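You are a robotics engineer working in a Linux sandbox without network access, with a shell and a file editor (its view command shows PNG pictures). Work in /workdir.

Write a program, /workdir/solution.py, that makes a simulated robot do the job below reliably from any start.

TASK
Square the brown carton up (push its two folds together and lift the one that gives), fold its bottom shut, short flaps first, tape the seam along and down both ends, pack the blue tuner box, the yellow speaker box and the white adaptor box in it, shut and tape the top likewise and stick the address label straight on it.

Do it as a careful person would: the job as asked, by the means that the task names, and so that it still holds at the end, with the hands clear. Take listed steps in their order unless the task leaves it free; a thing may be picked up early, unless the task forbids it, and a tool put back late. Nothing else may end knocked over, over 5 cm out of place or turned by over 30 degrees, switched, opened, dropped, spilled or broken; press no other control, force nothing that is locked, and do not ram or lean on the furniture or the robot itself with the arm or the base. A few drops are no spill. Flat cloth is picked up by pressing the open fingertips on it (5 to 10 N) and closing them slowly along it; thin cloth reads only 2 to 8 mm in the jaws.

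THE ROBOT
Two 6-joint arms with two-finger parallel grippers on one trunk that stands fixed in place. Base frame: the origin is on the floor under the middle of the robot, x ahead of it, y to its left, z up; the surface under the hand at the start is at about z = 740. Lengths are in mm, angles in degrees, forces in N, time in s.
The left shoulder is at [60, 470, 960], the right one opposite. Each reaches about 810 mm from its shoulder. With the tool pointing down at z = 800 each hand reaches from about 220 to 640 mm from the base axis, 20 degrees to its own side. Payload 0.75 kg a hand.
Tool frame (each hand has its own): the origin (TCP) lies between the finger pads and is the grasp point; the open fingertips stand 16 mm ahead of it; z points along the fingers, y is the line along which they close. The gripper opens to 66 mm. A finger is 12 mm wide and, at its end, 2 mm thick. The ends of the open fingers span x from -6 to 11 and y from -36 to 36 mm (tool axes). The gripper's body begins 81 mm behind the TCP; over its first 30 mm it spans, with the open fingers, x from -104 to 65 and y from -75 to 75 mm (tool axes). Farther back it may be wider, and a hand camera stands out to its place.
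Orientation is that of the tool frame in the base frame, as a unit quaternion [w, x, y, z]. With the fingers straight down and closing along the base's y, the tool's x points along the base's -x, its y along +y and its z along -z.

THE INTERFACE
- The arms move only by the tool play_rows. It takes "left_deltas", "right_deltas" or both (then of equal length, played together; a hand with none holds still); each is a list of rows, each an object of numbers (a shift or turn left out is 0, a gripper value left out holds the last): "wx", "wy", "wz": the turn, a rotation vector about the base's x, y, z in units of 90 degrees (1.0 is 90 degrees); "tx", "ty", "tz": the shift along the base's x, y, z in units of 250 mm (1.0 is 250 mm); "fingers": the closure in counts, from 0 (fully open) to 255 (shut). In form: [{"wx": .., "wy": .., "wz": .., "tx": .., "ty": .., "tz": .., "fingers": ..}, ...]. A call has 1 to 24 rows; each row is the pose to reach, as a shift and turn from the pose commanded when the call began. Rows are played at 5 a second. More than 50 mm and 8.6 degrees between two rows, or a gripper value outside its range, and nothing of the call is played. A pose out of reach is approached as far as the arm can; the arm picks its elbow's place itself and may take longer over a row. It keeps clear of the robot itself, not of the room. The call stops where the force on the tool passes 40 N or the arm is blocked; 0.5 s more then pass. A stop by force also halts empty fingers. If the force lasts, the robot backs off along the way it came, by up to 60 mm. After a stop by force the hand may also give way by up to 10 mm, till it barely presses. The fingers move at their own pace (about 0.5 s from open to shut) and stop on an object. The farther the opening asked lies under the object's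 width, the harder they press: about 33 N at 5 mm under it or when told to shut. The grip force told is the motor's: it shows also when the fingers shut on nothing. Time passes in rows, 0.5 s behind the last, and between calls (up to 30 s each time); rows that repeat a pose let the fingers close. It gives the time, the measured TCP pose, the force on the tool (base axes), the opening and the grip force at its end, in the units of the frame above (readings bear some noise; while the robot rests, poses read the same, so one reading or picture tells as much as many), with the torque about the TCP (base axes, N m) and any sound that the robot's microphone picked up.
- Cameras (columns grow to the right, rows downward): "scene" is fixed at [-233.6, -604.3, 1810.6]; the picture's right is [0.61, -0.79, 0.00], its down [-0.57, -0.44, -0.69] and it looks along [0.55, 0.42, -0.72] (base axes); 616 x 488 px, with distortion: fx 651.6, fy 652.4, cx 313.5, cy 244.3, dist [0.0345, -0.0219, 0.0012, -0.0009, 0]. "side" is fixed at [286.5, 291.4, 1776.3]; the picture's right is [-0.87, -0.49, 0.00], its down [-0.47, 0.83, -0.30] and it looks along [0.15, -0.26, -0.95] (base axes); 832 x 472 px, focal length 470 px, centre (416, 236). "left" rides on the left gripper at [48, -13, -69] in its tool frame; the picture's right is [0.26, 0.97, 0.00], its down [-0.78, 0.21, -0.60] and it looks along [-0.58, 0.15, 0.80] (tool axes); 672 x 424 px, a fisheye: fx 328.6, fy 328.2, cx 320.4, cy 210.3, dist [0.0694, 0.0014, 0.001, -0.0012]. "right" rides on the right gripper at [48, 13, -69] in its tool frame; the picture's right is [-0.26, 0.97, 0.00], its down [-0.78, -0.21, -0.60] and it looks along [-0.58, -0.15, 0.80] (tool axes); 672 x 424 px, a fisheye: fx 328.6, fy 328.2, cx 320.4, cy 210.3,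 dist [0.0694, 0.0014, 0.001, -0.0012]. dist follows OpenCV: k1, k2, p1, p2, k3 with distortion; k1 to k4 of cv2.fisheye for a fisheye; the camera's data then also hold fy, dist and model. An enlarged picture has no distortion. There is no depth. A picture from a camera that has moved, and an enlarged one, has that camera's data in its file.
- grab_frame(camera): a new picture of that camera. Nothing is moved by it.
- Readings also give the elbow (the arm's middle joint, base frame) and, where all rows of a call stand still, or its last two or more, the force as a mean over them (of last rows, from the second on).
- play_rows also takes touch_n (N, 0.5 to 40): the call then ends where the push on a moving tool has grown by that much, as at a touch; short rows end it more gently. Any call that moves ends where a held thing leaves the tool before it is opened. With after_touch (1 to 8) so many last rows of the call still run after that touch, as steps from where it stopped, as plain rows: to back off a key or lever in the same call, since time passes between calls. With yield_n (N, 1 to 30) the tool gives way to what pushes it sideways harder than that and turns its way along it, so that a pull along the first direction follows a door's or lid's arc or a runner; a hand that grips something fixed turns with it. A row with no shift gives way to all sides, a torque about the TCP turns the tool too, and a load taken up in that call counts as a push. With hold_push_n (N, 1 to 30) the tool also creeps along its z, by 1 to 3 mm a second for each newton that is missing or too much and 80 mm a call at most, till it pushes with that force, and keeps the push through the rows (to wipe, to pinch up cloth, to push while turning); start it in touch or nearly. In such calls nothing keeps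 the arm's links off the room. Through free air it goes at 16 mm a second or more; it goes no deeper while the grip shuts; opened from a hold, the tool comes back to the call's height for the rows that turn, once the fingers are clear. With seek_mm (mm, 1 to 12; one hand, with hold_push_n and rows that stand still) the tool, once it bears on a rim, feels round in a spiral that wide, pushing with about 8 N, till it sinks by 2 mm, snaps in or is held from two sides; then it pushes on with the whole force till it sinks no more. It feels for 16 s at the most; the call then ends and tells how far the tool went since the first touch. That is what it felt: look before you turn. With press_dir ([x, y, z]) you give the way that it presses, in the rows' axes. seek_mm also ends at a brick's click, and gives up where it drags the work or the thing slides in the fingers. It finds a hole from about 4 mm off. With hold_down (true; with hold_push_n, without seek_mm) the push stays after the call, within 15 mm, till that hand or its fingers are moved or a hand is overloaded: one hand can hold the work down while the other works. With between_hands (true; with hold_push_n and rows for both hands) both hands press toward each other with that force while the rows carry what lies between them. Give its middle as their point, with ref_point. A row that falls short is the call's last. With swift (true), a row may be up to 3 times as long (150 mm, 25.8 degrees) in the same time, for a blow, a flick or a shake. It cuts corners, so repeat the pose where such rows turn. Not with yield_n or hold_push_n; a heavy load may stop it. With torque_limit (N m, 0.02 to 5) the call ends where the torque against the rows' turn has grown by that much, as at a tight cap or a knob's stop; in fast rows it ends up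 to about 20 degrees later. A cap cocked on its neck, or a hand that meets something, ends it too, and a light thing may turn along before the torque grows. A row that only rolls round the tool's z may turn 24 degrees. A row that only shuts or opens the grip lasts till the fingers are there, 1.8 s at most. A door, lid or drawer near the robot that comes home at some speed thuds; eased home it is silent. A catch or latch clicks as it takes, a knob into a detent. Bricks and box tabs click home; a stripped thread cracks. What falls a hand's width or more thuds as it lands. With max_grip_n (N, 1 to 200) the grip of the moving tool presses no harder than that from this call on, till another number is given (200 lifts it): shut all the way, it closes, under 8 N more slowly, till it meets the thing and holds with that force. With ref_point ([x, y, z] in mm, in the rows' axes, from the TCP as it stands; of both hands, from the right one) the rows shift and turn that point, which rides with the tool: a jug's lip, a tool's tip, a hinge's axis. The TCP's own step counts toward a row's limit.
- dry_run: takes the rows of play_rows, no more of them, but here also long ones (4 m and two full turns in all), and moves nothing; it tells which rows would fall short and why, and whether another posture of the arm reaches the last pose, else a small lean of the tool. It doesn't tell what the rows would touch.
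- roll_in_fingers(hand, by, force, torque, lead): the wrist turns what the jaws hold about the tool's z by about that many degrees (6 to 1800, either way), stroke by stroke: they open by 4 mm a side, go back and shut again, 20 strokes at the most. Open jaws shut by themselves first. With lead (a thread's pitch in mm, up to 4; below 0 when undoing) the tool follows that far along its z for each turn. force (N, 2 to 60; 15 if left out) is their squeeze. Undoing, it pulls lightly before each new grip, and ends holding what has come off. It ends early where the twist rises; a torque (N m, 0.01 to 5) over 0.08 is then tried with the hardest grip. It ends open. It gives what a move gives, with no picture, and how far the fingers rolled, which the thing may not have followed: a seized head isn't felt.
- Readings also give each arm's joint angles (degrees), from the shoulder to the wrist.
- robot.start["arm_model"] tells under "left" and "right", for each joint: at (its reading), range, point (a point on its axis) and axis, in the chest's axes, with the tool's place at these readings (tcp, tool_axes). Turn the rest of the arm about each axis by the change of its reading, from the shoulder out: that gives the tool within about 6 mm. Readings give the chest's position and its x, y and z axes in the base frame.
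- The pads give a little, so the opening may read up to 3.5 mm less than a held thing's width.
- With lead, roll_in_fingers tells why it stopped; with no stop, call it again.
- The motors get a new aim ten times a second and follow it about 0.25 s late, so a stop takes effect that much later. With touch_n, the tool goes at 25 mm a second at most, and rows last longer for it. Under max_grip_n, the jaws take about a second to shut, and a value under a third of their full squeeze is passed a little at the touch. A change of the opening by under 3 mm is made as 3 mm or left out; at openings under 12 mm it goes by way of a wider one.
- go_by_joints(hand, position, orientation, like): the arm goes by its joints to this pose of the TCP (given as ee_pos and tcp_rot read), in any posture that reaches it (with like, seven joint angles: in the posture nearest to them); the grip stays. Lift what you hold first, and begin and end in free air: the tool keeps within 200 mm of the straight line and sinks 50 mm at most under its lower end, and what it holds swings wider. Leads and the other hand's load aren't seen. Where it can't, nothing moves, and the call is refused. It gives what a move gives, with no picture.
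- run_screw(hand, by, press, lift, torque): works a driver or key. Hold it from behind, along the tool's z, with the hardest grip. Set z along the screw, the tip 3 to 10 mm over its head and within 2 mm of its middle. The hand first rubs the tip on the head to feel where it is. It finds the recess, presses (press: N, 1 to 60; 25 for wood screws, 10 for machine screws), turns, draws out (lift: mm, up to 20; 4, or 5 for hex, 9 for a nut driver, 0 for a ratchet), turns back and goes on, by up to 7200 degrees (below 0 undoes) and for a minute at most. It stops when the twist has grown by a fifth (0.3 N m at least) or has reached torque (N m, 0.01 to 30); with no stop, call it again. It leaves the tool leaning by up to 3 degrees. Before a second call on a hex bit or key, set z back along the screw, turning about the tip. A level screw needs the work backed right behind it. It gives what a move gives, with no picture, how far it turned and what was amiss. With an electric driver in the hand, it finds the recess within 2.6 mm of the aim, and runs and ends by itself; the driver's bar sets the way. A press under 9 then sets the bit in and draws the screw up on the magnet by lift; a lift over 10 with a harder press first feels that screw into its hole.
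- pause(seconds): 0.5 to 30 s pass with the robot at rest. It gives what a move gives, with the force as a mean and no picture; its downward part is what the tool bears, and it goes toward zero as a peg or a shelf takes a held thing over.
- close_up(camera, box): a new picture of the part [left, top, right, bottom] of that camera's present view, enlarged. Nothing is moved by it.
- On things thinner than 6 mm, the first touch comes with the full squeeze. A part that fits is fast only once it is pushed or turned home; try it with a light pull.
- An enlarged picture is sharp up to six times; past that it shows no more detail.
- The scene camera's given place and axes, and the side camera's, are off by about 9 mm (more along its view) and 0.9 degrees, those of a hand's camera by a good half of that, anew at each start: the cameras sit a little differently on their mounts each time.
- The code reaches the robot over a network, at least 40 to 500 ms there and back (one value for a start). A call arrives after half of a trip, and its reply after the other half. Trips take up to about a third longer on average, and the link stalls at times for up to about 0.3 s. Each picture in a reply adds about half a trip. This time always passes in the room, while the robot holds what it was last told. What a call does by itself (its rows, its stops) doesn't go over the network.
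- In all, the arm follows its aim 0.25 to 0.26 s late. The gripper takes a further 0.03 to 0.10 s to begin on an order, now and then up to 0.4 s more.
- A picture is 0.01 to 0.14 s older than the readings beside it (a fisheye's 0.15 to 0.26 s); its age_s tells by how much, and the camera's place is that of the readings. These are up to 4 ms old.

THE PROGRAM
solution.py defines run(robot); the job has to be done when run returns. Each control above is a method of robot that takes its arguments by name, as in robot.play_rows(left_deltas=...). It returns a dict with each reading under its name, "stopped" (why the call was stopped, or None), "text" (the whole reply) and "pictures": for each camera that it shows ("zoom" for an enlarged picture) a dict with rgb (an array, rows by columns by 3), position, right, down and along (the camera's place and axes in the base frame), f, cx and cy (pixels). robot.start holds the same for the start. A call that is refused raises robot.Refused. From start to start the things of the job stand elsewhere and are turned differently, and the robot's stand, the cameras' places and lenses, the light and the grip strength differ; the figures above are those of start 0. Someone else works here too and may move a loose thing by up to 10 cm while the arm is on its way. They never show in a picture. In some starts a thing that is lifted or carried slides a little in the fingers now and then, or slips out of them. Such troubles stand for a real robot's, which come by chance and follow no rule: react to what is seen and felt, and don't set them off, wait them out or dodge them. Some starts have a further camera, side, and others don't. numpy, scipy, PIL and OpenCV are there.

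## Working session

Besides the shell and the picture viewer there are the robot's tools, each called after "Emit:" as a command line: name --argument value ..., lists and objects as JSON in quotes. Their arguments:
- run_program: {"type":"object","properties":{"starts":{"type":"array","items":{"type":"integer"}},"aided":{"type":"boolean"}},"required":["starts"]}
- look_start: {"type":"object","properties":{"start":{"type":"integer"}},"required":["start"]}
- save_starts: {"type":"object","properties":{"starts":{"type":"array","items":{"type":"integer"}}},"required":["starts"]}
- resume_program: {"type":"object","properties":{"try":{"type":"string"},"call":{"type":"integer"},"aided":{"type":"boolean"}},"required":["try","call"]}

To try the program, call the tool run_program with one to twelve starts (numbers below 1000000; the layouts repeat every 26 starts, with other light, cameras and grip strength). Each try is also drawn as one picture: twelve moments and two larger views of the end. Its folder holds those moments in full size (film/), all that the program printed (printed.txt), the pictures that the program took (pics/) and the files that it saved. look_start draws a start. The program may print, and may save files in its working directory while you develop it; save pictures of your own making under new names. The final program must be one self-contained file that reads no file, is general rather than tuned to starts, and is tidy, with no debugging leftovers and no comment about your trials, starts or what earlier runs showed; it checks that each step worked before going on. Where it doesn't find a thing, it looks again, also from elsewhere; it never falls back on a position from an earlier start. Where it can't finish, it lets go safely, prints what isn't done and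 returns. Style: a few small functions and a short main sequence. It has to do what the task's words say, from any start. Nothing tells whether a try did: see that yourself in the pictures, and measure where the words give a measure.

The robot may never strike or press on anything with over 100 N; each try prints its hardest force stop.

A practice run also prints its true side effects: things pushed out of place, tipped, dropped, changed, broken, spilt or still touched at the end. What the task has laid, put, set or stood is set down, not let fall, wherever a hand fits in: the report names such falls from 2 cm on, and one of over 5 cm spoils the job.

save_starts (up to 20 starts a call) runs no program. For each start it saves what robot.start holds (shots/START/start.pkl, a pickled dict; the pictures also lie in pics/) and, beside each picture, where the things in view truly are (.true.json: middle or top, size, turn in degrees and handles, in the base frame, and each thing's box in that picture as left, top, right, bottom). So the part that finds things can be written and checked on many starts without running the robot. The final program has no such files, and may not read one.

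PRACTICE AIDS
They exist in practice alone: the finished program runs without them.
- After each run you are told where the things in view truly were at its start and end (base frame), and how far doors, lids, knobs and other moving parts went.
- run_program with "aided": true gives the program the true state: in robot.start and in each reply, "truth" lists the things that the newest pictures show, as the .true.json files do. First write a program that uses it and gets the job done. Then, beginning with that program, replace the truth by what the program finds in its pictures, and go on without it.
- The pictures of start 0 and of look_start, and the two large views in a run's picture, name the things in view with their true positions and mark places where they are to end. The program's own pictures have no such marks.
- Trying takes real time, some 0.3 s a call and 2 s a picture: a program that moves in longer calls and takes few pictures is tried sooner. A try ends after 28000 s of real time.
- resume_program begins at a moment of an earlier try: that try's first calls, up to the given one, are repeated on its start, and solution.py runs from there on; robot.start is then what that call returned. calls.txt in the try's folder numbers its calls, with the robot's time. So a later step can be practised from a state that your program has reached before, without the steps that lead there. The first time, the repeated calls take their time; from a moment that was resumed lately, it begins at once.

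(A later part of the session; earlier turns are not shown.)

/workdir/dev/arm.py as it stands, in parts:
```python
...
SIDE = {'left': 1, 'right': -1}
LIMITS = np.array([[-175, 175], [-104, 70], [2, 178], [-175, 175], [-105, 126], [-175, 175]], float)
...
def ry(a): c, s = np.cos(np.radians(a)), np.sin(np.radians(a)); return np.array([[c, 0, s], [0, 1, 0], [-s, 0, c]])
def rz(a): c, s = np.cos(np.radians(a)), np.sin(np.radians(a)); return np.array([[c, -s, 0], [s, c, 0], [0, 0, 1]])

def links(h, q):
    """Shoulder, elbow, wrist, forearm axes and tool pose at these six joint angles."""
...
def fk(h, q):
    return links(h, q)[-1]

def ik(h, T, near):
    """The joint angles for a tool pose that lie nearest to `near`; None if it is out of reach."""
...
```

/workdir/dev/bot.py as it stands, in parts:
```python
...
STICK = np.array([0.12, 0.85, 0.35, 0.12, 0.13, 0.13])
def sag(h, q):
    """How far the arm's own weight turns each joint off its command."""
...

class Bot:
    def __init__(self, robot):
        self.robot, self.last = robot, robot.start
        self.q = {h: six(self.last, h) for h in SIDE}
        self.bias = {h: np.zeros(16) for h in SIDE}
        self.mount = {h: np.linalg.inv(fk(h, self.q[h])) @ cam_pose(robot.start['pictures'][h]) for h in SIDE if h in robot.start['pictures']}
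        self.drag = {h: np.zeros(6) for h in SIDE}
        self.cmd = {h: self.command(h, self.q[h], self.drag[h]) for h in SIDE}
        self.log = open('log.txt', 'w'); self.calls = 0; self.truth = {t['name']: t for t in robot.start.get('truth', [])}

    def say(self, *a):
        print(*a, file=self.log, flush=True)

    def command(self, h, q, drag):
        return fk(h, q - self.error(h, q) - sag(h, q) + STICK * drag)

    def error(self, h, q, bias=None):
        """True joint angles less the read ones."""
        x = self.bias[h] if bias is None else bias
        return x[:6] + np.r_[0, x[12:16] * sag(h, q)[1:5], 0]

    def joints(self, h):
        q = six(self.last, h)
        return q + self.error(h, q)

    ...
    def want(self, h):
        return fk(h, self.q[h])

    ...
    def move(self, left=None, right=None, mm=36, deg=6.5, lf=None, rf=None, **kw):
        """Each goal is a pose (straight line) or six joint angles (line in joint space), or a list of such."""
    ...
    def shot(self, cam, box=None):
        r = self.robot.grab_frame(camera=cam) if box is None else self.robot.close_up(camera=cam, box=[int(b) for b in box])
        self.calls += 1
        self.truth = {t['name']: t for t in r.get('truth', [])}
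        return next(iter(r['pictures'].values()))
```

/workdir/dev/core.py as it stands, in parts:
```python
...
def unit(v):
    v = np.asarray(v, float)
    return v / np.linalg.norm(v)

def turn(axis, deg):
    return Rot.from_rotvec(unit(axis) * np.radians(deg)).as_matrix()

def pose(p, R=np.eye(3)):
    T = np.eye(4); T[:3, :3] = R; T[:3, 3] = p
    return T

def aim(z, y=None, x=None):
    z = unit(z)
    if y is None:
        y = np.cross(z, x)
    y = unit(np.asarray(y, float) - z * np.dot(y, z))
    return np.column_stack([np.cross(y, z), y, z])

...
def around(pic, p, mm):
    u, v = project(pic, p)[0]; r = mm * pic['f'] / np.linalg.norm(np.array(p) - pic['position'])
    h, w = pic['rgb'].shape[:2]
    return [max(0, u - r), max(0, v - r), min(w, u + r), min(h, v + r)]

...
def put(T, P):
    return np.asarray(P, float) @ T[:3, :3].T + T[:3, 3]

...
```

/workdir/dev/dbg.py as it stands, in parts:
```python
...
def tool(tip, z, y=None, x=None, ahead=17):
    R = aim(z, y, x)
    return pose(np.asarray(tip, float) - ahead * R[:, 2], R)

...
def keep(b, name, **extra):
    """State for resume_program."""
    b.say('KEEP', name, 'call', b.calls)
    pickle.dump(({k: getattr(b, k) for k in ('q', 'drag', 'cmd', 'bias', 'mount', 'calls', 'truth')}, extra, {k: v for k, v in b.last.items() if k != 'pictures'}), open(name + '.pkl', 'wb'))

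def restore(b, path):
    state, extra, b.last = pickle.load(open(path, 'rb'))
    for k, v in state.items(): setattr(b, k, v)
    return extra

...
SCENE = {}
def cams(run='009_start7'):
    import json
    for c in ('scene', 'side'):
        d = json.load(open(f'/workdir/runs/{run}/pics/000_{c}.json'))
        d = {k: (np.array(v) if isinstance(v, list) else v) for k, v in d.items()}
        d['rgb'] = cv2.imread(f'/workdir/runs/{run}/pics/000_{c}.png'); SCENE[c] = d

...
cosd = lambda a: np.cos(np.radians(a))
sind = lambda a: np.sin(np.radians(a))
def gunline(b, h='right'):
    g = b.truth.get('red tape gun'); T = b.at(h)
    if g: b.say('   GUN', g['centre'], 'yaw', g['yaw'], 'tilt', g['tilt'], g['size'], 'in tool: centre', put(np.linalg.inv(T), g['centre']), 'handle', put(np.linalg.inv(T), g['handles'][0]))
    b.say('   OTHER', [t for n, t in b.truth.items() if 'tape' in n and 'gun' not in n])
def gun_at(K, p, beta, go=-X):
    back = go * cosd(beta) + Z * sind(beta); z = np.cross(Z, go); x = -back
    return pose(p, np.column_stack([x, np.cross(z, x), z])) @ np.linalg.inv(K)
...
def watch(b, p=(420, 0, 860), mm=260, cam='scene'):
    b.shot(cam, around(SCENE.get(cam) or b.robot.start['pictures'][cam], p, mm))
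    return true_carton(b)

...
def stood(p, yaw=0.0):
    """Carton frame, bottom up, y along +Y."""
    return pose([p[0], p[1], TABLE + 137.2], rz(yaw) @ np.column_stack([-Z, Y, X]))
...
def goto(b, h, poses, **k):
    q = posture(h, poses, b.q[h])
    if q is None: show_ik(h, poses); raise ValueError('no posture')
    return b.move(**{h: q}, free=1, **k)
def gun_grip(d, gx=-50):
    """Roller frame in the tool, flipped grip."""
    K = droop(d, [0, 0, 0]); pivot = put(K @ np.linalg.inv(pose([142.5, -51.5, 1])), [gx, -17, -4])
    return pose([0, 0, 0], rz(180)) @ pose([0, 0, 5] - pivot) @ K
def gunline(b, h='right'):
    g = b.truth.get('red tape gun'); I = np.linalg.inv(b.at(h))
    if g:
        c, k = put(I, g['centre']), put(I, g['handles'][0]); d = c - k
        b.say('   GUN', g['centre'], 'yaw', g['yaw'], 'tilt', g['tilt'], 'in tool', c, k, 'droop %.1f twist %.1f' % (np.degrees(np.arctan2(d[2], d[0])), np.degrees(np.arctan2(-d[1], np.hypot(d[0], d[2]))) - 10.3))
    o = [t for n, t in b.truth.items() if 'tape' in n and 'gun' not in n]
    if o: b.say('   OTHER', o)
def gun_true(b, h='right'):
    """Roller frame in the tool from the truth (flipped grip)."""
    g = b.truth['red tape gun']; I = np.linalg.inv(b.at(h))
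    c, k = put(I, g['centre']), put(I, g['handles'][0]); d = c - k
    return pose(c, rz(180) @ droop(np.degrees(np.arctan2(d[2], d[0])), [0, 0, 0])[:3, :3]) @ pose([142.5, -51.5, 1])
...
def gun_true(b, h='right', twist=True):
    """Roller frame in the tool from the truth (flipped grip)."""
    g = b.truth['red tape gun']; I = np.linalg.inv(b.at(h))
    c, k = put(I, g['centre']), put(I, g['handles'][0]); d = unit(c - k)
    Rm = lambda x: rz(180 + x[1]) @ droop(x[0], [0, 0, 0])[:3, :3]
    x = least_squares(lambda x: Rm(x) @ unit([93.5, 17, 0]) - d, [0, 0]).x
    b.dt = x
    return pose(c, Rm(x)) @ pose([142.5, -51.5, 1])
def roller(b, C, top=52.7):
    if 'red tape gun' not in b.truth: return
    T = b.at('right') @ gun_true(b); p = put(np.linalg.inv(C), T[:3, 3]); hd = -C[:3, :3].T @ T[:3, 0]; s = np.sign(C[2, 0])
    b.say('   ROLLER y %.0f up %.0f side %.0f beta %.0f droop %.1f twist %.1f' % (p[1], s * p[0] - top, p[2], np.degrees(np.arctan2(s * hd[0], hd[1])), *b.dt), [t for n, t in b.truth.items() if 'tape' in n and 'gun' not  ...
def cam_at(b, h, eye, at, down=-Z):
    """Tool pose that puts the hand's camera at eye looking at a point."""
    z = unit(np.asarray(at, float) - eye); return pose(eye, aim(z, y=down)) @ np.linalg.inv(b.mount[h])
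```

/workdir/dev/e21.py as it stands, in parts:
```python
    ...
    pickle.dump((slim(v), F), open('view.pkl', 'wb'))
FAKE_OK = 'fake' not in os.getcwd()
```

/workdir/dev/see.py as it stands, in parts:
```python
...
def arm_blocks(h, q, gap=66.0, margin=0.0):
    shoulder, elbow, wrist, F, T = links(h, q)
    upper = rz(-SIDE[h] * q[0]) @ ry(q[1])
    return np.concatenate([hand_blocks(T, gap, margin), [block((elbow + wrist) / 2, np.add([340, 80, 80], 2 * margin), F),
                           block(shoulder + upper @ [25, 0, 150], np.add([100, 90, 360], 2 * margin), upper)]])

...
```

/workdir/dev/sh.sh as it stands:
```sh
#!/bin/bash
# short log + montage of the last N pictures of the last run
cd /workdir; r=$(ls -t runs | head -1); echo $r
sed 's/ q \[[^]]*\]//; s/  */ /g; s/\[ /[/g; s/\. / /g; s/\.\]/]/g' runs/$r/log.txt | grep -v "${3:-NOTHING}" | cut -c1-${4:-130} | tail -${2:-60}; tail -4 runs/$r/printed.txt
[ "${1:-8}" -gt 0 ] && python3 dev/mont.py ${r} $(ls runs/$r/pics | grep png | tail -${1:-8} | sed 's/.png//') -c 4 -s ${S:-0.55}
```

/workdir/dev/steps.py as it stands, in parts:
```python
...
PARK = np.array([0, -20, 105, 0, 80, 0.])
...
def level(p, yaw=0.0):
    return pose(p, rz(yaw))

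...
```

View /tmp/m.png

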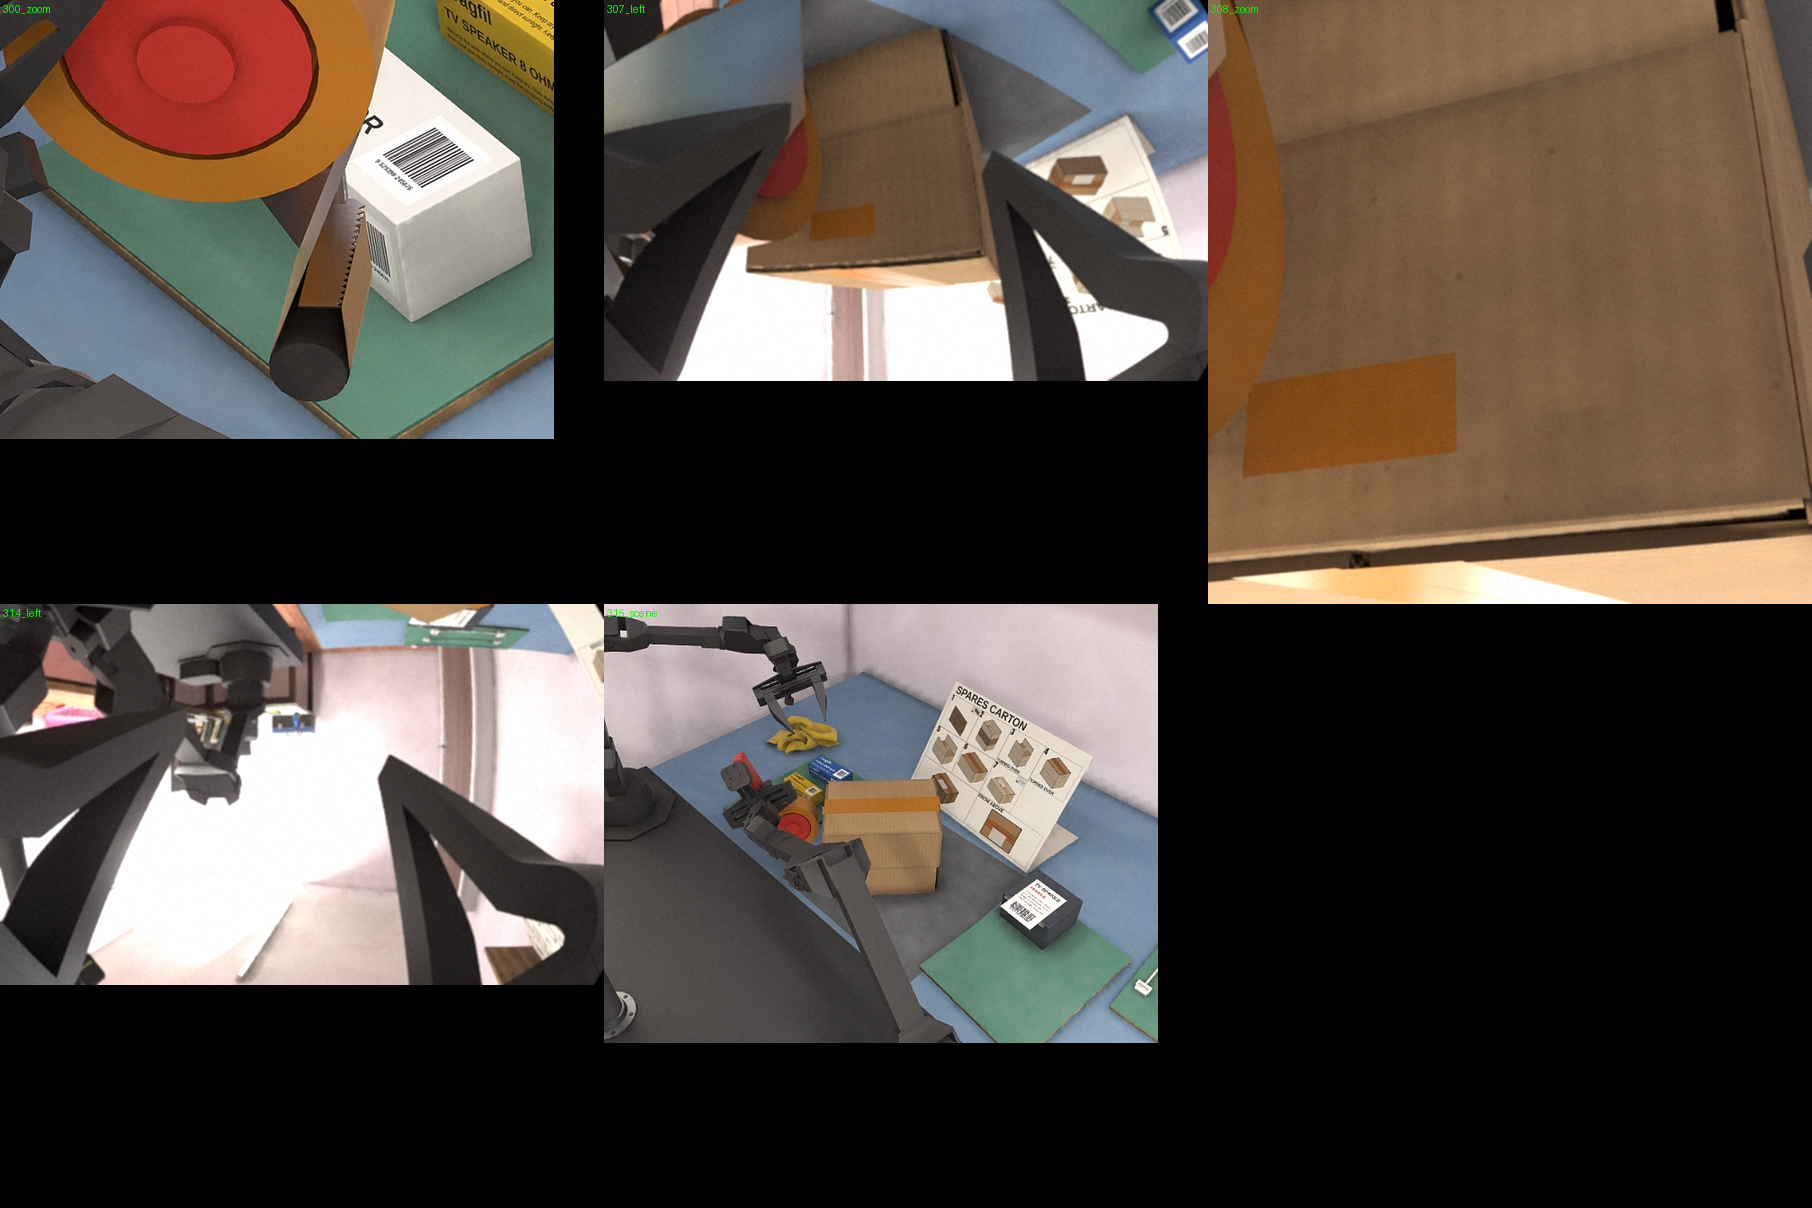

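```bash
cd /workdir/dev
cat >> dbg.py <<'EOF'
def moment(h, q, load=0.0, com=(80, 20, 0)):
    shoulder, elbow, wrist, F, T = links(h, q); out = rz(-SIDE[h] * q[0])[:, 0]
    P = np.array([shoulder + 0.75 * (elbow - shoulder), elbow + F[:, 0] * 106, elbow + F[:, 0] * 251, put(T, [0, 0, -153]), put(T, [0, 0, -90]), put(T, [0, 0, -64]), put(T, [0, 0, -20]), put(T, com)])
    return 9.81e-3 * np.array([.79, .32, .41, .115, .25, .42, .17, load]) @ ((P - shoulder) @ out)
EOF
cat > e22.py <<'EOF'
def run(robot):
    b = Bot(robot); e = restore(b, '/workdir/runs/028_start7/gun.pkl'); cams()
    d = rz(5)[:, 0]
    P = lambda r, z: pose(np.array([60, -470, z]) + d * r, aim(d, x=-Z))
    b.move(right=P(520, 1180), mm=20, free=1)
    for r in (580, 620, 650, 680, 710, 740):
        b.move(right=P(r, 1120), mm=20)
        b.say('M', r, moment('right', b.joints('right'), .37).round(1))
        if not b.move(right=P(r, 1180), mm=10): break
    b.move(right=P(560, 1100), mm=20)
EOF
./mk.sh core.py arm.py see.py bot.py steps.py dbg.py e22.py; python3 fake.py | grep '^M\|Err\|ik\|K '; cat > /tmp/scan2.py <<'EOF'
import sys; sys.path.insert(0,'/workdir'); from solution import *
print('stall', moment('right', np.array([91,48,61,63,-46,-98.]), .37))
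def margin(K, C, top, path):
    go = C[:3, 1]; best=None
    Ts=[gun_at(K, np.r_[C[:2,3],top]+go*y+Z*z, be, go) for y,z,be in path]
    q=np.array([0,0,0,0,-60,0.]); qs=[]
    for T in Ts:
        q=ik('right',T,q)
        if q is None: return None
        qs.append(q)
    qs=np.array(qs); m=min((qs-LIMITS[:,0]).min(),(LIMITS[:,1]-qs).min(), (qs[:,2]-11).min()/2)
    W=np.concatenate([arm_blocks('right',q)[:-1].reshape(-1,3) for q in qs]); body=np.maximum(W[:,0]-190,W[:,2]-838).min()
    return m, max(moment('right',q,.37) for q in qs), np.abs(qs[:,4]).min(), body
path=[(-160,-55,88),(-135,-55,88),(-135,11,88),(-60,11,90),(0,11,90),(70,11,90),(110,11,60),(135,0,40),(135,-55,38),(160,-55,50)]
for d in (-8,):
  K=gun_grip(d); print(d, '     ', '         '.join('%5d'%y for y in range(30,101,10)))
  for top in (930,845):
    for x0,y0 in ((400,-80),(400,-40),(400,20),(450,-80),(450,-40),(450,20),(500,-40),(500,20)):
        print(top,x0,'%4d'%y0,' '.join('%4.1f/%2.0f/%2.0f/%2.0f'%(m[1],min(m[0],99),m[2],min(m[3],99)) if m else '      .      ' for m in (margin(K,stood([x0,y0],yaw),top,path) for yaw in range(30,101,10))))
EOF
python3 /tmp/scan2.py
```

```text
M 580 9.5
M 620 10.5
M 650 11.2
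M 680 11.9
M 710 12.7
M 740 13.4
stall 13.169124892394407
-8          30            40            50            60            70            80            90           100
930 400  -80 12.0/29/40/99 11.0/38/39/99 10.0/46/39/99 10.3/45/40/99 11.1/38/41/99 11.9/30/48/99 12.7/19/57/99       .      
930 400  -40 12.9/21/40/99 11.9/32/38/99 10.9/40/38/99 10.7/43/38/99 11.5/36/39/99 12.4/27/45/99 13.2/15/55/99       .      
930 400   20       .       13.2/20/36/99 12.2/31/34/99 11.4/39/34/99 12.3/31/35/99 13.1/21/41/99       .             .      
930 450  -80 12.3/28/38/99 11.3/37/37/99 10.5/44/37/99 11.3/38/38/99 12.2/30/43/99 13.0/19/52/99       .             .      
930 450  -40 13.2/20/37/99 12.2/31/36/99 11.1/39/35/99 11.7/36/36/99 12.6/27/40/99 13.4/15/48/99       .             .      
930 450   20       .       13.5/19/33/99 12.4/30/32/99 12.4/32/32/99 13.3/22/35/99       .             .             .      
930 500  -40 13.5/17/34/99 12.5/29/33/99 11.9/36/33/99 12.8/27/34/99 13.6/14/41/99       .             .             .      
930 500   20       .       13.8/16/29/99 12.8/28/28/99 13.4/22/29/99 14.3/ 2/35/99       .             .             .      
845 400  -80 12.2/20/58/15 11.3/27/56/15 10.4/34/56/15 10.6/35/56/15 11.4/29/59/15 12.1/22/64/15 12.8/12/72/15 13.5/-6/79/15
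845 400  -40 13.0/12/56/15 12.2/22/54/15 11.2/29/53/15 11.0/34/53/15 11.8/27/56/15 12.6/19/61/15 13.3/ 8/68/15       .      
845 400   20 14.3/-9/50/15 13.4/11/49/15 12.5/21/48/15 11.7/28/48/15 12.5/23/50/15 13.3/14/55/15 14.0/-5/62/15       .      
845 450  -80 12.5/18/54/29 11.6/26/53/15 10.8/33/53/15 11.6/29/54/15 12.4/21/58/15 13.1/12/65/15       .             .      
845 450  -40 13.3/11/51/29 12.4/21/50/15 11.5/28/49/15 12.0/27/51/15 12.8/19/55/15 13.5/ 8/61/15       .             .      
845 450   20       .       13.6/10/44/15 12.7/20/44/15 12.6/24/45/15 13.4/14/49/15 14.2/-3/55/15       .             .      
845 500  -40 13.7/ 8/46/29 12.7/19/45/29 12.2/27/46/29 13.0/19/49/16 13.7/ 8/54/15       .             .             .      
845 500   20       .       13.9/ 8/39/29 13.0/18/40/29 13.5/15/42/16 14.3/-1/48/15       .             .             .      
```

Emit:
resume_program --try "028_start7" --call 193

```text
start 7: the program ran to its end; ended at 407 s after 14 calls; force stops 1, the hardest at 40 N; side effects: spares gun is still touched; spares carton back bottom is still touched; spares carton front bottom is still touched; picture: runs/033_start7/film.png
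truly, at the start (base frame, mm): brown carton middle [391.0, 70.0, 742.0], turned -90.0 degrees; blue tuner box middle [547.0, 318.0, 768.0], turned -86.0 degrees; brown carton inside top [346.0, 70.0, 829.0], turned -90.0 degrees; yellow speaker box middle [452.0, 317.0, 766.0], turned -89.0 degrees; white adaptor box middle [352.0, 316.0, 772.0], turned -92.0 degrees; address label middle [513.0, -354.0, 823.0], turned -95.0 degrees; brown carton back wall middle [391.0, -100.0, 752.0], turned to 178.0 degrees (shut 90.0, open 0.0); brown carton back bottom flap middle [298.0, -100.0, 752.0], turned to 0.1 degrees (shut 90.0, open 0.0); brown carton right wall middle [392.0, -135.0, 745.0], turned to 2.0 degrees (shut 90.0, open 0.0); brown carton right bottom flap middle [302.0, -136.0, 745.0], turned to -0.1 degrees (shut 90.0, open 0.0); brown carton back top flap middle [485.0, -99.0, 752.0], turned to 0.1 degrees (shut 90.0, open 0.0); order board middle [442.0, 317.0, 744.0], turned -89.0 degrees; brown carton right top flap middle [482.0, -135.0, 745.0], turned to -0.1 degrees (shut 90.0, open 0.0); brown carton front bottom flap middle [297.0, 69.0, 742.0], turned to -0.0 degrees (shut 90.0, open 0.0); brown carton left wall middle [390.0, 105.0, 749.0], turned to 2.0 degrees (shut 90.0, open 0.0); brown carton left bottom flap middle [300.0, 105.0, 749.0], turned to 0.1 degrees (shut 90.0, open 0.0)
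truly, at the end (base frame, mm): brown carton middle [351.0, -64.0, 876.0], turned -43.0 degrees; blue tuner box middle [547.0, 318.0, 768.0], turned -86.0 degrees; brown carton inside top [410.0, 0.0, 921.0], turned -43.0 degrees; yellow speaker box middle [452.0, 317.0, 766.0], turned -89.0 degrees; white adaptor box middle [352.0, 316.0, 772.0], turned -92.0 degrees; address label middle [513.0, -354.0, 823.0], turned -95.0 degrees; brown carton left bottom flap middle [353.0, 51.0, 919.0], turned to 95.4 degrees (shut 90.0, open 0.0); brown carton left wall middle [323.0, 81.0, 876.0], turned to 88.0 degrees (shut 90.0, open 0.0); red tape gun middle [793.0, -421.0, 1054.0], turned -178.0 degrees; brown carton front bottom flap middle [380.0, -32.0, 928.0], turned to 88.9 degrees (shut 90.0, open 0.0); brown carton back bottom flap middle [444.0, 28.0, 927.0], turned to 90.4 degrees (shut 90.0, open 0.0); brown carton back wall middle [473.0, 60.0, 876.0], turned to 92.0 degrees (shut 90.0, open 0.0); brown carton left top flap middle [322.0, 82.0, 787.0], turned to -0.9 degrees (shut 90.0, open 0.0); brown carton right bottom flap middle [471.0, -55.0, 916.0], turned to 99.6 degrees (shut 90.0, open 0.0); brown carton front top flap middle [351.0, -63.0, 783.0], turned to 1.1 degrees (shut 90.0, open 0.0); brown carton right wall middle [501.0, -85.0, 876.0], turned to 88.0 degrees (shut 90.0, open 0.0)
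truly, parts that move: brown carton back wall turns from 90 (shut) to 0 (open) degrees: 178 at the start, 92 to 178 on the way, 92 at the end; brown carton back bottom flap turns from 90 (shut) to 0 (open) degrees: 0.1 at the start, 0.1 to 90.5 on the way, 90.4 at the end; brown carton right wall turns from 90 (shut) to 0 (open) degrees: 2 at the start, 2 to 88 on the way, 88 at the end; brown carton right bottom flap turns from 90 (shut) to 0 (open) degrees: -0.1 at the start, -0.1 to 99.6 on the way, 99.6 at the end; brown carton back top flap turns from 90 (shut) to 0 (open) degrees: 0.1 at the start, 0.1 to 0.1 on the way, 0.1 at the end; brown carton right top flap turns from 90 (shut) to 0 (open) degrees: -0.1 at the start, -1.3 to -0.1 on the way, -1.3 at the end; brown carton front bottom flap turns from 90 (shut) to 0 (open) degrees: -0 at the start, -0 to 89.5 on the way, 88.9 at the end; brown carton left wall turns from 90 (shut) to 0 (open) degrees: 2 at the start, 2 to 88 on the way, 88 at the end
```

```bash
cd /workdir/dev; ./sh.sh 0 30 NOTHING 130; grep -A12 "arm_model" ../start0/*.txt 2>/dev/null | head -5
```

```text
033_start7
 #194 t=381 r [577 -424 1175] err [-1.3 0.6 -4.7] [0.4 0.1 -0.1] F [-10 -1 -7] gap 21.7 
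 #195 t=382 r [638 -420 1119] err [0 -1 -0.8] [-0 0.4 -0.3] F [-10 -1 -4] gap 21.7 
M 580 9.5
 #196 t=385 r [643 -419 1170] err [5.1 0.2 -10.4] [-0.1 0.9 0.1] F [2 1 -12] gap 21.7 
 #197 t=387 r [677 -418 1121] err [-1.1 -1.8 0.6] [-0.2 0.1 -0 ] F [-12 -2 -4] gap 21.7 
M 620 10.4
 #198 t=389 r [683 -416 1167] err [5.8 -0.3 -12.6] [-0.1 0.9 0.2] F [1 1 -11] gap 21.7 
 #199 t=391 r [709 -416 1120] err [1.1 -2.9 0 ] [-0 0.1 -0.2] F [-13 -2 -5] gap 21.7 
M 650 11.2
 #200 t=393 r [713 -415 1167] err [5.8 -2 -13.5] [-0.1 1.1 -0 ] F [1 0 -12] gap 21.7 
 #201 t=395 r [738 -413 1120] err [0.3 -2.5 -0.2] [-0.1 0.4 -0.2] F [-14 -2 -4] gap 21.7 
M 680 11.9
 #202 t=397 r [743 -412 1165] err [5.3 -1.2 -15.2] [-0.1 1.4 0 ] F [2 1 -11] gap 21.7 
 #203 t=399 r [766 -410 1121] err [-1.4 -2.3 1.2] [-0 0.1 -0.1] F [-16 -2 -4] gap 21.7 
M 710 12.6
 #204 t=401 r [771 -411 1171] err [3.7 -3.3 -9.2] [0 0.6 -0.2] F [-3 -1 -10] gap 21.7 
 #205 t=403 r [796 -408 1120] err [-1.3 -2.7 0.5] [0.1 0.1 -0.2] F [-18 -3 -6] gap 21.7 
M 740 13.4
 #206 t=405 r [798 -406 1182] err [0.7 -0.7 2.4] [-0.2 -0.3 -0.2] F [-22 -4 -10] gap 21.7 
 #207 t=407 r [800 -408 1104] err [182.3 13.1 4.3] [-0 5.6 -0.3] F [-18 -4 -7] gap 21.7 stopped in row 3 (right hand): the force o
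```

```bash
cd /workdir; grep -o "^  #[0-9]*\|q \[[^]]*\]\|^M.*" runs/033_start7/log.txt | paste -sd' ' | sed 's/  */ /g'; cd dev; cat > e22.py <<'EOF'
def run(robot):
    b = Bot(robot); e = restore(b, '/workdir/runs/028_start7/gun.pkl'); cams()
    Q = lambda a: np.array([-5, a, 90 - a, 0, 10, 0.])
    b.move(right=Q(0), mm=20, free=1)
    for a in (10, 15, 20, 25, 30, 35, 40):
        b.move(right=Q(a), mm=20)
        b.say('M', a, moment('right', b.joints('right'), .37).round(1))
        if not b.move(right=Q(a - 8), mm=10): break
EOF
./mk.sh core.py arm.py see.py bot.py steps.py dbg.py e22.py; python3 fake.py | grep '^M\|Err\|ik\|K \|#' | tail -5
```

```text
 #194 q [ 5. -5. 112. 1. -17. -1.] #195 q [ 5. 9. 105. 1. -24. -1.] M 580 9.5 #196 q [ 5. 7. 98. -1. -14. 1.] #197 q [ 5. 16. 96. -0. -22. 0.] M 620 10.4 #198 q [ 5. 15. 88. -2. -12. 2.] #199 q [ 5. 22. 87. -0. -19. 0.] M 650 11.2 #200 q [ 5. 20. 79. -2. -9. 2.] #201 q [ 5. 27. 78. 0. -15. -0.] M 680 11.9 #202 q [ 5. 27. 70. -3. -5. 3.] #203 q [ 5. 33. 68. -1. -11. 0.] M 710 12.6 #204 q [ 5. 33. 58. -7. -0. 7.] #205 q [ 5. 40. 55. -0. -5. 0.] M 740 13.4 #206 q [ 5. 41. 42. -2. 7. 2.] #207 q [ 5. 42. 52. -2. 2. 2.]
M 35 12.8
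  #206 n=5 r q [-5. 27. 63.  0. 10.  0.] low 350 tip 350 feeder 294 | 476
  #207 n=4 r q [-5. 40. 50.  0. 10.  0.] low 324 tip 324 feeder 279 | 473
M 40 13.3
  #208 n=5 r q [-5. 32. 58.  0. 10.  0.] low 331 tip 331 feeder 282 | 475
```

Emit:
resume_program --try "028_start7" --call 193

```text
start 7: the program ran to its end; ended at 399 s after 11 calls; force stops 1, the hardest at 40 N; side effects: spares gun is still touched; spares carton back bottom is still touched; spares carton front bottom is still touched; picture: runs/034_start7/film.png
truly, at the start (base frame, mm): brown carton middle [391.0, 70.0, 742.0], turned -90.0 degrees; blue tuner box middle [547.0, 318.0, 768.0], turned -86.0 degrees; brown carton inside top [346.0, 70.0, 829.0], turned -90.0 degrees; yellow speaker box middle [452.0, 317.0, 766.0], turned -89.0 degrees; white adaptor box middle [352.0, 316.0, 772.0], turned -92.0 degrees; address label middle [513.0, -354.0, 823.0], turned -95.0 degrees; brown carton back wall middle [391.0, -100.0, 752.0], turned to 178.0 degrees (shut 90.0, open 0.0); brown carton back bottom flap middle [298.0, -100.0, 752.0], turned to 0.1 degrees (shut 90.0, open 0.0); brown carton right wall middle [392.0, -135.0, 745.0], turned to 2.0 degrees (shut 90.0, open 0.0); brown carton right bottom flap middle [302.0, -136.0, 745.0], turned to -0.1 degrees (shut 90.0, open 0.0); brown carton back top flap middle [485.0, -99.0, 752.0], turned to 0.1 degrees (shut 90.0, open 0.0); order board middle [442.0, 317.0, 744.0], turned -89.0 degrees; brown carton right top flap middle [482.0, -135.0, 745.0], turned to -0.1 degrees (shut 90.0, open 0.0); brown carton front bottom flap middle [297.0, 69.0, 742.0], turned to -0.0 degrees (shut 90.0, open 0.0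); brown carton left wall middle [390.0, 105.0, 749.0], turned to 2.0 degrees (shut 90.0, open 0.0); brown carton left bottom flap middle [300.0, 105.0, 749.0], turned to 0.1 degrees (shut 90.0, open 0.0)
truly, at the end (base frame, mm): brown carton middle [351.0, -64.0, 876.0], turned -43.0 degrees; blue tuner box middle [547.0, 318.0, 768.0], turned -86.0 degrees; brown carton inside top [410.0, 0.0, 921.0], turned -43.0 degrees; yellow speaker box middle [452.0, 317.0, 766.0], turned -89.0 degrees; white adaptor box middle [352.0, 316.0, 772.0], turned -92.0 degrees; address label middle [513.0, -354.0, 823.0], turned -95.0 degrees; brown carton left bottom flap middle [353.0, 51.0, 919.0], turned to 95.4 degrees (shut 90.0, open 0.0); brown carton left wall middle [323.0, 81.0, 876.0], turned to 88.0 degrees (shut 90.0, open 0.0); red tape gun middle [729.0, -543.0, 1063.0], turned 174.0 degrees; brown carton front bottom flap middle [380.0, -32.0, 928.0], turned to 88.9 degrees (shut 90.0, open 0.0); brown carton back bottom flap middle [444.0, 28.0, 927.0], turned to 90.5 degrees (shut 90.0, open 0.0); brown carton back wall middle [473.0, 60.0, 876.0], turned to 92.0 degrees (shut 90.0, open 0.0); brown carton left top flap middle [322.0, 82.0, 787.0], turned to -0.9 degrees (shut 90.0, open 0.0); brown carton right bottom flap middle [471.0, -55.0, 916.0], turned to 99.6 degrees (shut 90.0, open 0.0); brown carton front top flap middle [351.0, -63.0, 783.0], turned to 1.1 degrees (shut 90.0, open 0.0); brown carton right wall middle [501.0, -85.0, 876.0], turned to 88.0 degrees (shut 90.0, open 0.0)
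truly, parts that move: brown carton back wall turns from 90 (shut) to 0 (open) degrees: 178 at the start, 92 to 178 on the way, 92 at the end; brown carton back bottom flap turns from 90 (shut) to 0 (open) degrees: 0.1 at the start, 0.1 to 90.5 on the way, 90.5 at the end; brown carton right wall turns from 90 (shut) to 0 (open) degrees: 2 at the start, 2 to 88 on the way, 88 at the end; brown carton right bottom flap turns from 90 (shut) to 0 (open) degrees: -0.1 at the start, -0.1 to 99.6 on the way, 99.6 at the end; brown carton back top flap turns from 90 (shut) to 0 (open) degrees: 0.1 at the start, 0.1 to 0.1 on the way, 0.1 at the end; brown carton right top flap turns from 90 (shut) to 0 (open) degrees: -0.1 at the start, -0.1 to -0.1 on the way, -0.1 at the end; brown carton front bottom flap turns from 90 (shut) to 0 (open) degrees: -0 at the start, -0 to 89.5 on the way, 88.9 at the end; brown carton left wall turns from 90 (shut) to 0 (open) degrees: 2 at the start, 2 to 88 on the way, 88 at the end
```

```bash
cd /workdir; cut -c1-160 runs/034_start7/log.txt | sed 's/  */ /g'
```

```text
 #194 t=381 r [ 614. -518. 1220.] err [-0.1 0.1 -4.9] [ 0.1 0. -0.4] F [-11. 0. -9.] gap 21.7 q [-5. -0. 91. -3. 9. 3.] 
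 #195 t=383 r [ 663. -523. 1211.] err [-1.8 -0.1 0.6] [ 0.3 0.2 -0.3] F [-12. -0. -9.] gap 21.7 q [-5. 10. 80. -2. 10. 2.] 
M 10 9.9
 #196 t=385 r [ 630. -520. 1217.] err [ 5. -0.1 -6. ] [0.4 1. 0.1] F [15. -1. 0.] gap 21.7 q [-5. 3. 87. 1. 11. -0.] 
 #197 t=386 r [ 688. -525. 1200.] err [-1.6 -0.2 -0.2] [0.3 0.5 0.3] F [-14. 2. -9.] gap 21.7 q [-5. 15. 75. 3. 11. -3.] 
M 15 10.5
 #198 t=388 r [ 655. -521. 1207.] err [ 5.2 0.6 -8.8] [0.5 1. 0.6] F [16. -0. 1.] gap 21.7 q [-5. 8. 82. 5. 11. -5.] 
 #199 t=390 r [ 712. -529. 1187.] err [-0.7 -2.3 0.6] [ 0.4 0.2 -0. ] F [-16. 0. -11.] gap 21.7 q [-5. 20. 70. 2. 11. -1.] 
M 20 11.2
 #200 t=392 r [ 680. -527. 1196.] err [ 5.1 -3.1 -10.5] [ 0.4 1. -0.4] F [17. -1. -0.] gap 21.7 q [-5. 13. 78. -1. 10. 1.] 
 #201 t=394 r [ 734. -530. 1173.] err [-1.5 -1.2 0.7] [0.2 0.1 0.1] F [-16. 1. -9.] gap 21.7 q [-5. 25. 65. 2. 10. -2.] 
M 25 11.7
 #202 t=396 r [ 703. -527. 1185.] err [ 4.3 -1.5 -10.2] [0.6 1.2 0. ] F [18. -0. -1.] gap 21.7 q [-5. 18. 72. 2. 11. -1.] 
 #203 t=397 r [ 753. -532. 1158.] err [-2.7 -1.5 2.2] [ 0.4 0.2 -0. ] F [-18. 2. -9.] gap 21.7 q [-5. 29. 60. 1. 10. -1.] 
M 30 12.2
 #204 t=399 r [ 746. -533. 1109.] err [ 24.3 -4.8 -71.9] [ 0.9 6. -0.3] F [-14. 0. -8.] gap 21.7 q [-5. 29. 66. -0. 11. 1.] stopped in row 5 (right hand
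```

```bash
cd /workdir
python3 - <<'EOF'
import json,glob,numpy as np
for s in range(26):
    T={}
    for f in glob.glob(f'shots/{s}/pics/*.true.json'):
        t=json.load(open(f)); t=t if isinstance(t,list) else t.get('things',t)
        for x in t: T[x['name']]=x
    g=lambda n:('%4.0f %4.0f %4.0f'%(T[n]['centre'][0],T[n]['centre'][1],T[n]['yaw']) if n in T else '      -       ')
    print('%2d'%s,'C',g('brown carton'),'| O',g('order board'),'| L',g('address label'),'| G',g('red tape gun'),'| P',g('packing board'), 'side' if glob.glob(f'shots/{s}/pics/*side.png') else '', T['packing board']['size'] if s<6 and 'packing board' in T else '')
print([n for n in T if 'carton ' not in n])
EOF
```

```text
 0 C  432  -24  -88 | O  440  302    1 | L  522 -402  -89 | G       -        | P       -        side 
 1 C  467  125  -90 | O  467  380  -90 | L  537 -265  -90 | G       -        | P       -        side 
 2 C  410   59  -84 | O  480  377  -95 | L  589 -297 -106 | G       -        | P  507 -331 -106 side [260.0, 340.0, 8.0]
 3 C  452    1  -78 | O  465  296  -86 | L  545 -349  -93 | G       -        | P       -        side 
 4 C       -        | O       -        | L  537 -365  -90 | G       -        | P       -        side 
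 5 C       -        | O  482  318    1 | L  597 -410  -90 | G       -        | P       -        side 
 6 C  454  100  -85 | O  548  377  -90 | L  528 -251  -89 | G       -        | P       -        side 
 7 C  391   70  -90 | O  442  317  -89 | L  513 -354  -95 | G       -        | P       -        side 
 8 C  419   97  -96 | O       -        | L  558 -256  -98 | G       -        | P       -        side 
 9 C       -        | O  541  382  -91 | L  597 -250  -97 | G       -        | P       -        side 
10 C  480  158  -90 | O  472  467  -97 | L  538 -205  -96 | G       -        | P  463 -252  -96 side 
11 C  468  123  -86 | O  591  404   91 | L  587 -265  -90 | G       -        | P       -        side 
12 C  427   61  -91 | O  493  350  -80 | L  555 -300  -89 | G       -        | P       -        side 
13 C  501    9  -90 | O  454  337   90 | L  536 -356  -93 | G       -        | P       -        side 
14 C  467   86 -104 | O  478  352  -89 | L  537 -315  -90 | G       -        | P       -        side 
15 C  472  -36  -75 | O  480  235  -94 | L  537 -415  -90 | G       -        | P       -        side 
16 C  463  -40  -78 | O  475  267  -90 | L  569 -408  -95 | G       -        | P       -        side 
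17 C       -        | O  434  273    0 | L  537 -415  -90 | G       -        | P       -        side 
18 C  428  117  -66 | O  446  390  -96 | L  516 -260  -93 | G       -        | P       -        side 
19 C  484  168 -107 | O  456  453  -82 | L  559 -209  -91 | G       -        | P       -        side 
20 C  447  140  -82 | O  434  464 -180 | L  537 -265  -90 | G       -        | P       -        side 
21 C  485   22  -83 | O  461  346    7 | L  583 -357  -92 | G       -        | P       -        side 
22 C  460  -17 -105 | O  491  300  -97 | L  561 -348  -94 | G       -        | P       -        side 
23 C       -        | O       -        | L  532 -303  -89 | G       -        | P       -        side 
24 C  467   75  -90 | O  467  330  -90 | L  537 -315  -90 | G       -        | P       -        side 
25 C  467   75  -90 | O  467  330  -90 | L  537 -315  -90 | G       -        | P       -        side 
['brown carton', 'blue tuner box', 'yellow speaker box', 'white adaptor box', 'address label', 'order board', 'label feeder']
```

```bash
cd /workdir/dev; python3 - <<'EOF'
s=open('bot.py').read()
s=s.replace('''class Bot:
''','''def moment(h, q, load=0.0):
    """What the shoulder bears, in N m."""
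    shoulder, elbow, wrist, F, T = links(h, q)
    P = np.array([shoulder + 0.75 * (elbow - shoulder), elbow + F[:, 0] * 187, put(T, [0, 0, -75]), T[:3, 3]])
    return 9.81e-3 * np.array([0.79, 0.73, 0.955, load]) @ ((P - shoulder) @ rz(-SIDE[h] * q[0])[:, 0])

class Bot:
''')
s=s.replace("        self.drag = {h: np.zeros(6) for h in SIDE}\n","        self.drag, self.load = {h: np.zeros(6) for h in SIDE}, {h: 0.0 for h in SIDE}\n")
s=s.replace("        return fk(h, q - self.error(h, q) - sag(h, q) + STICK * drag)","        stick = STICK * [1, max(moment(h, q, self.load[h]) / 7, 0.6), 1, 1, 1, 1]\n        return fk(h, q - self.error(h, q) - sag(h, q) + stick * drag)")
open('bot.py','w').write(s)
s=open('dbg.py').read()
s=s[:s.index('def moment(')]
s+='''FAKE_OK = 'fake' not in os.getcwd()
'''
open('dbg.py','w').write(s)
EOF
cat > e23.py <<'EOF'
def run(robot):
    b = Bot(robot); e = restore(b, '/workdir/runs/028_start7/gun.pkl'); C, K = e['C'], e['K']; cams(); b.load['right'] = 0.37
    C = pose([1, 0, 0]) @ C
    go, side = C[:3, 1], C[:3, 2]; top = put(C, [-52.7, 0, 0])
    G = lambda y, z, be: gun_at(K, top + go * y + Z * z, be, go)
    def look():
        c, s = watch(b, top, 230); roller(b, c if c is not None and FAKE_OK else C)
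    goto(b, 'right', [G(-175, 80, 90), G(-165, -60, 90), G(135, -60, 38)], deg=4); look()
    K = gun_true(b) if FAKE_OK else K
    b.move(right=G(-160, -70, 90), mm=15, free=1); b.move(right=G(-160, -60, 90), mm=5, free=1); look()
    keep(b, 'ready', C=C, K=K)
    b.move(right=G(-126, -60, 90), mm=6); look()
    b.move(right=G(-126, -10, 90), mm=7); look()
    b.move(right=[G(-126, 5, 90)], mm=4); look()
    b.move(right=[G(-115, 3, 90), G(-100, -3, 90)], mm=4); look()
    b.move(right=G(-10, -3, 90), mm=10); look()
    hold = lambda z, y=85: tool(put(C, [-52.7 - z, y, 0]), -Z * cosd(43) - go * sind(43), x=go)
    lean = unit(side + 0.5 * go)
    pin = lambda z: tool(top + side * 64 + go * 20 + Z * z, -Z * cosd(40) - lean * sind(40), x=lean)
    b.move(left=[hold(15), hold(40, 110)], mm=12); b.move(left=pin(40), lf=255, free=1); b.move(left=pin(-16), mm=8); look()
    keep(b, 'half', C=C, K=K)
    b.move(right=G(95, -3, 90), mm=10); look()
    b.move(right=[G(112, -2, 75), G(124, -4, 62)], mm=6, deg=3); look()
    b.move(right=[G(127, -15, 48), G(127, -28, 38)], mm=6, deg=3); look()
    b.move(right=G(127, -62, 38), mm=6); look()
    for be in (46, 52, 58):
        b.move(right=G(130, -62, be), mm=6, deg=2); look()
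    b.move(right=G(155, -60, 50), mm=8); b.move(left=pin(30), mm=10); b.move(left=PARK, lf=0, free=1)
    T = b.want('right'); w = put(T, [0, 0, -199.8]); U = lambda a: pose(w, turn(np.cross(side, Z), a)) @ pose(-w) @ T
    b.move(right=[U(30), U(60)], deg=4)
    A = lambda e: np.array([10, -30, 120, 0, -e, 0.])
    b.move(right=A(20), mm=25); b.move(right=A(-75), deg=5)
    T = cam_at(b, 'left', top + go * 290 + side * 50 + Z * 40, top + go * 110 - Z * 40, down=Z)
    goto(b, 'left', [T]); b.shot('left', [220, 110, 420, 310])
    keep(b, 'taped', C=C)
    N = level([421, -473, 777], -5); R = N[:3, :3]
    tip = put(N, [153, -17, -29])
    H = lambda a, z=0: pose(tip + R @ ry(a) @ [-203, 0, 25 + z * 0] + Z * z, R @ rz(-6) @ aim(-Z, -Y))
    goto(b, 'right', [H(48, 120), H(48), H(0)], mm=25)
    def see(): b.shot('scene', around(SCENE['scene'], put(N, [0, 0, 50]), 220)); gunline(b)
    b.move(right=H(48, 30), mm=15, free=1); see()
    b.move(right=[H(48), H(40), H(30)], mm=8); see()
    b.move(right=[H(20), H(10), H(0)], mm=8); see()
    b.move(right=[H(0)] * 3, rf=60); b.load['right'] = 0; b.move(right=H(0, 120), mm=15); see()
    keep(b, 'laid', C=C)
EOF
./mk.sh core.py arm.py see.py bot.py steps.py dbg.py e23.py; python3 fake.py | grep '#\|Err\|ik\|K '
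```

```text
  #194 n=12 r q [ 27.  12.  91. -46. -29.  45.] low 388 tip 388 feeder 316 | 243
  #196 n=11 r q [ 29.  23. 105. -25. -49.  19.] low 238 tip 238 feeder 176 | 202
  #197 n=3 r q [ 29.  22. 105. -25. -48.  20.] low 242 tip 242 feeder 179 | 201
  #199 n=6 r q [ 33.  20. 107. -19. -48.  15.] low 248 tip 248 feeder 187 | 168
  #201 n=8 r q [ 33.  15. 104. -22. -40.  19.] low 254 tip 254 feeder 199 | 169
  #203 n=4 r q [ 33.  14. 103. -23. -37.  21.] low 302 tip 302 feeder 245 | 171
  #205 n=8 r q [ 37.  14. 105. -17. -38.  15.] low 305 tip 305 feeder 255 | 145
  #207 n=10 r q [ 50.  13. 106.   5. -37.  -4.] low 305 tip 305 feeder 258 | 69
  #209 n=7 l q [ 61.   1. 115. -30.  26.  41.] low 193 tip 171 white 174 | 85
  #210 n=10 l q [ 33.  31.  69.  40.  71. -83.] low 246 tip 224 white 205 | 38
  #211 n=8 l q [ 33.  34.  75.  43.  65. -90.] low 195 tip 168 white 174 | 60
  #213 n=11 r q [ 65.  16. 102.  29. -39. -25.] low 305 tip 305 feeder 302 | 49
  #215 n=22 r q [ 79.  24.  89.  45. -41. -69.] low 295 tip 295 white 305 | 107
  #217 n=18 r q [ 85.  36.  82.  48. -45. -94.] low 226 tip 226 oboard 256 | 105
  #219 n=6 r q [ 85.  39.  83.  45. -48. -89.] low 192 tip 192 oboard 227 | 115
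  #221 n=5 r q [ 84.  36.  86.  44. -48. -81.] low 196 tip 196 oboard 230 | 113
  #223 n=4 r q [ 82.  34.  88.  42. -48. -74.] low 216 tip 216 white 245 | 109
  #225 n=4 r q [ 81.  31.  91.  41. -48. -66.] low 229 tip 229 white 252 | 98
  #227 n=7 r q [ 85.  37.  83.  47. -47. -80.] low 224 tip 224 white 248 | 108
  #228 n=5 l q [ 33.  31.  70.  41.  70. -84.] low 204 tip 177 white 181 | 117
  #229 n=19 l q [  0. -20. 105.   0.  80.   0.] low 253 tip 223 white 218 | 234
  #230 n=16 r q [ 85.  37.  83.  10. -97. -73.] low 219 tip 219 white 254 | 292
  #231 n=31 r q [ 10. -30. 120.   0. -20.   0.] low 243 tip 243 oboard 320 | 736
  #232 n=20 r q [ 10. -30. 120.   0.  75.   0.] low 361 tip 298 feeder 261 | 746
  #233 n=12 l q [ 54.  -9. 131.   5.  28. -23.] low 217 tip 171 white 142 | 465
  #235 n=25 r q [  -3.    7.   86.    0.   87. -172.] low 362 tip 279 feeder 208 | 547
  #236 n=7 r q [  -3.   10.   99.    0.   71. -172.] low 272 tip 189 feeder 127 | 546
  #238 n=13 r q [  -3.    9.  117.    0.   54. -172.] low 197 tip 114 feeder 91 | 546
  #240 n=15 r q [  -3.   18.  130.   -0.   32. -172.] low 99 tip 16 feeder 71 | 544
  #242 n=3 r q [  -3.   18.  130.    0.   32. -172.] low 99 tip 16 feeder 71 | 544
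  #243 n=9 r q [  -3.    0.  124.    0.   56. -172.] low 112 tip 29 feeder 76 | 531
```

```bash
cd /workdir/dev; sed -i 's/-Z \* cosd(40) - lean \* sind(40), x=lean)/-Z * cosd(55) - lean * sind(55), x=lean)/; s/lean = unit(side + 0.5 \* go)/lean = unit(side + 0.45 * go)/' e23.py; ./mk.sh core.py arm.py see.py bot.py steps.py dbg.py e23.py; python3 fake.py | grep '#\|Err\|ik\|K ' | sed -n 9,16p
```

```text
  #209 n=7 l q [ 61.   1. 115. -30.  26.  41.] low 193 tip 171 white 174 | 85
  #210 n=11 l q [ 29.  32.  75.  58.  72. -99.] low 223 tip 223 white 190 | 78
  #211 n=8 l q [  29.   36.   79.   61.   68. -106.] low 167 tip 167 white 154 | 93
  #213 n=11 r q [ 65.  16. 102.  29. -39. -25.] low 305 tip 305 feeder 302 | 81
  #215 n=22 r q [ 79.  24.  89.  45. -41. -69.] low 295 tip 295 white 305 | 130
  #217 n=18 r q [ 85.  36.  82.  48. -45. -94.] low 226 tip 226 oboard 256 | 128
  #219 n=6 r q [ 85.  39.  83.  45. -48. -89.] low 192 tip 192 oboard 227 | 132
  #221 n=5 r q [ 84.  36.  86.  44. -48. -81.] low 196 tip 196 oboard 230 | 133
```

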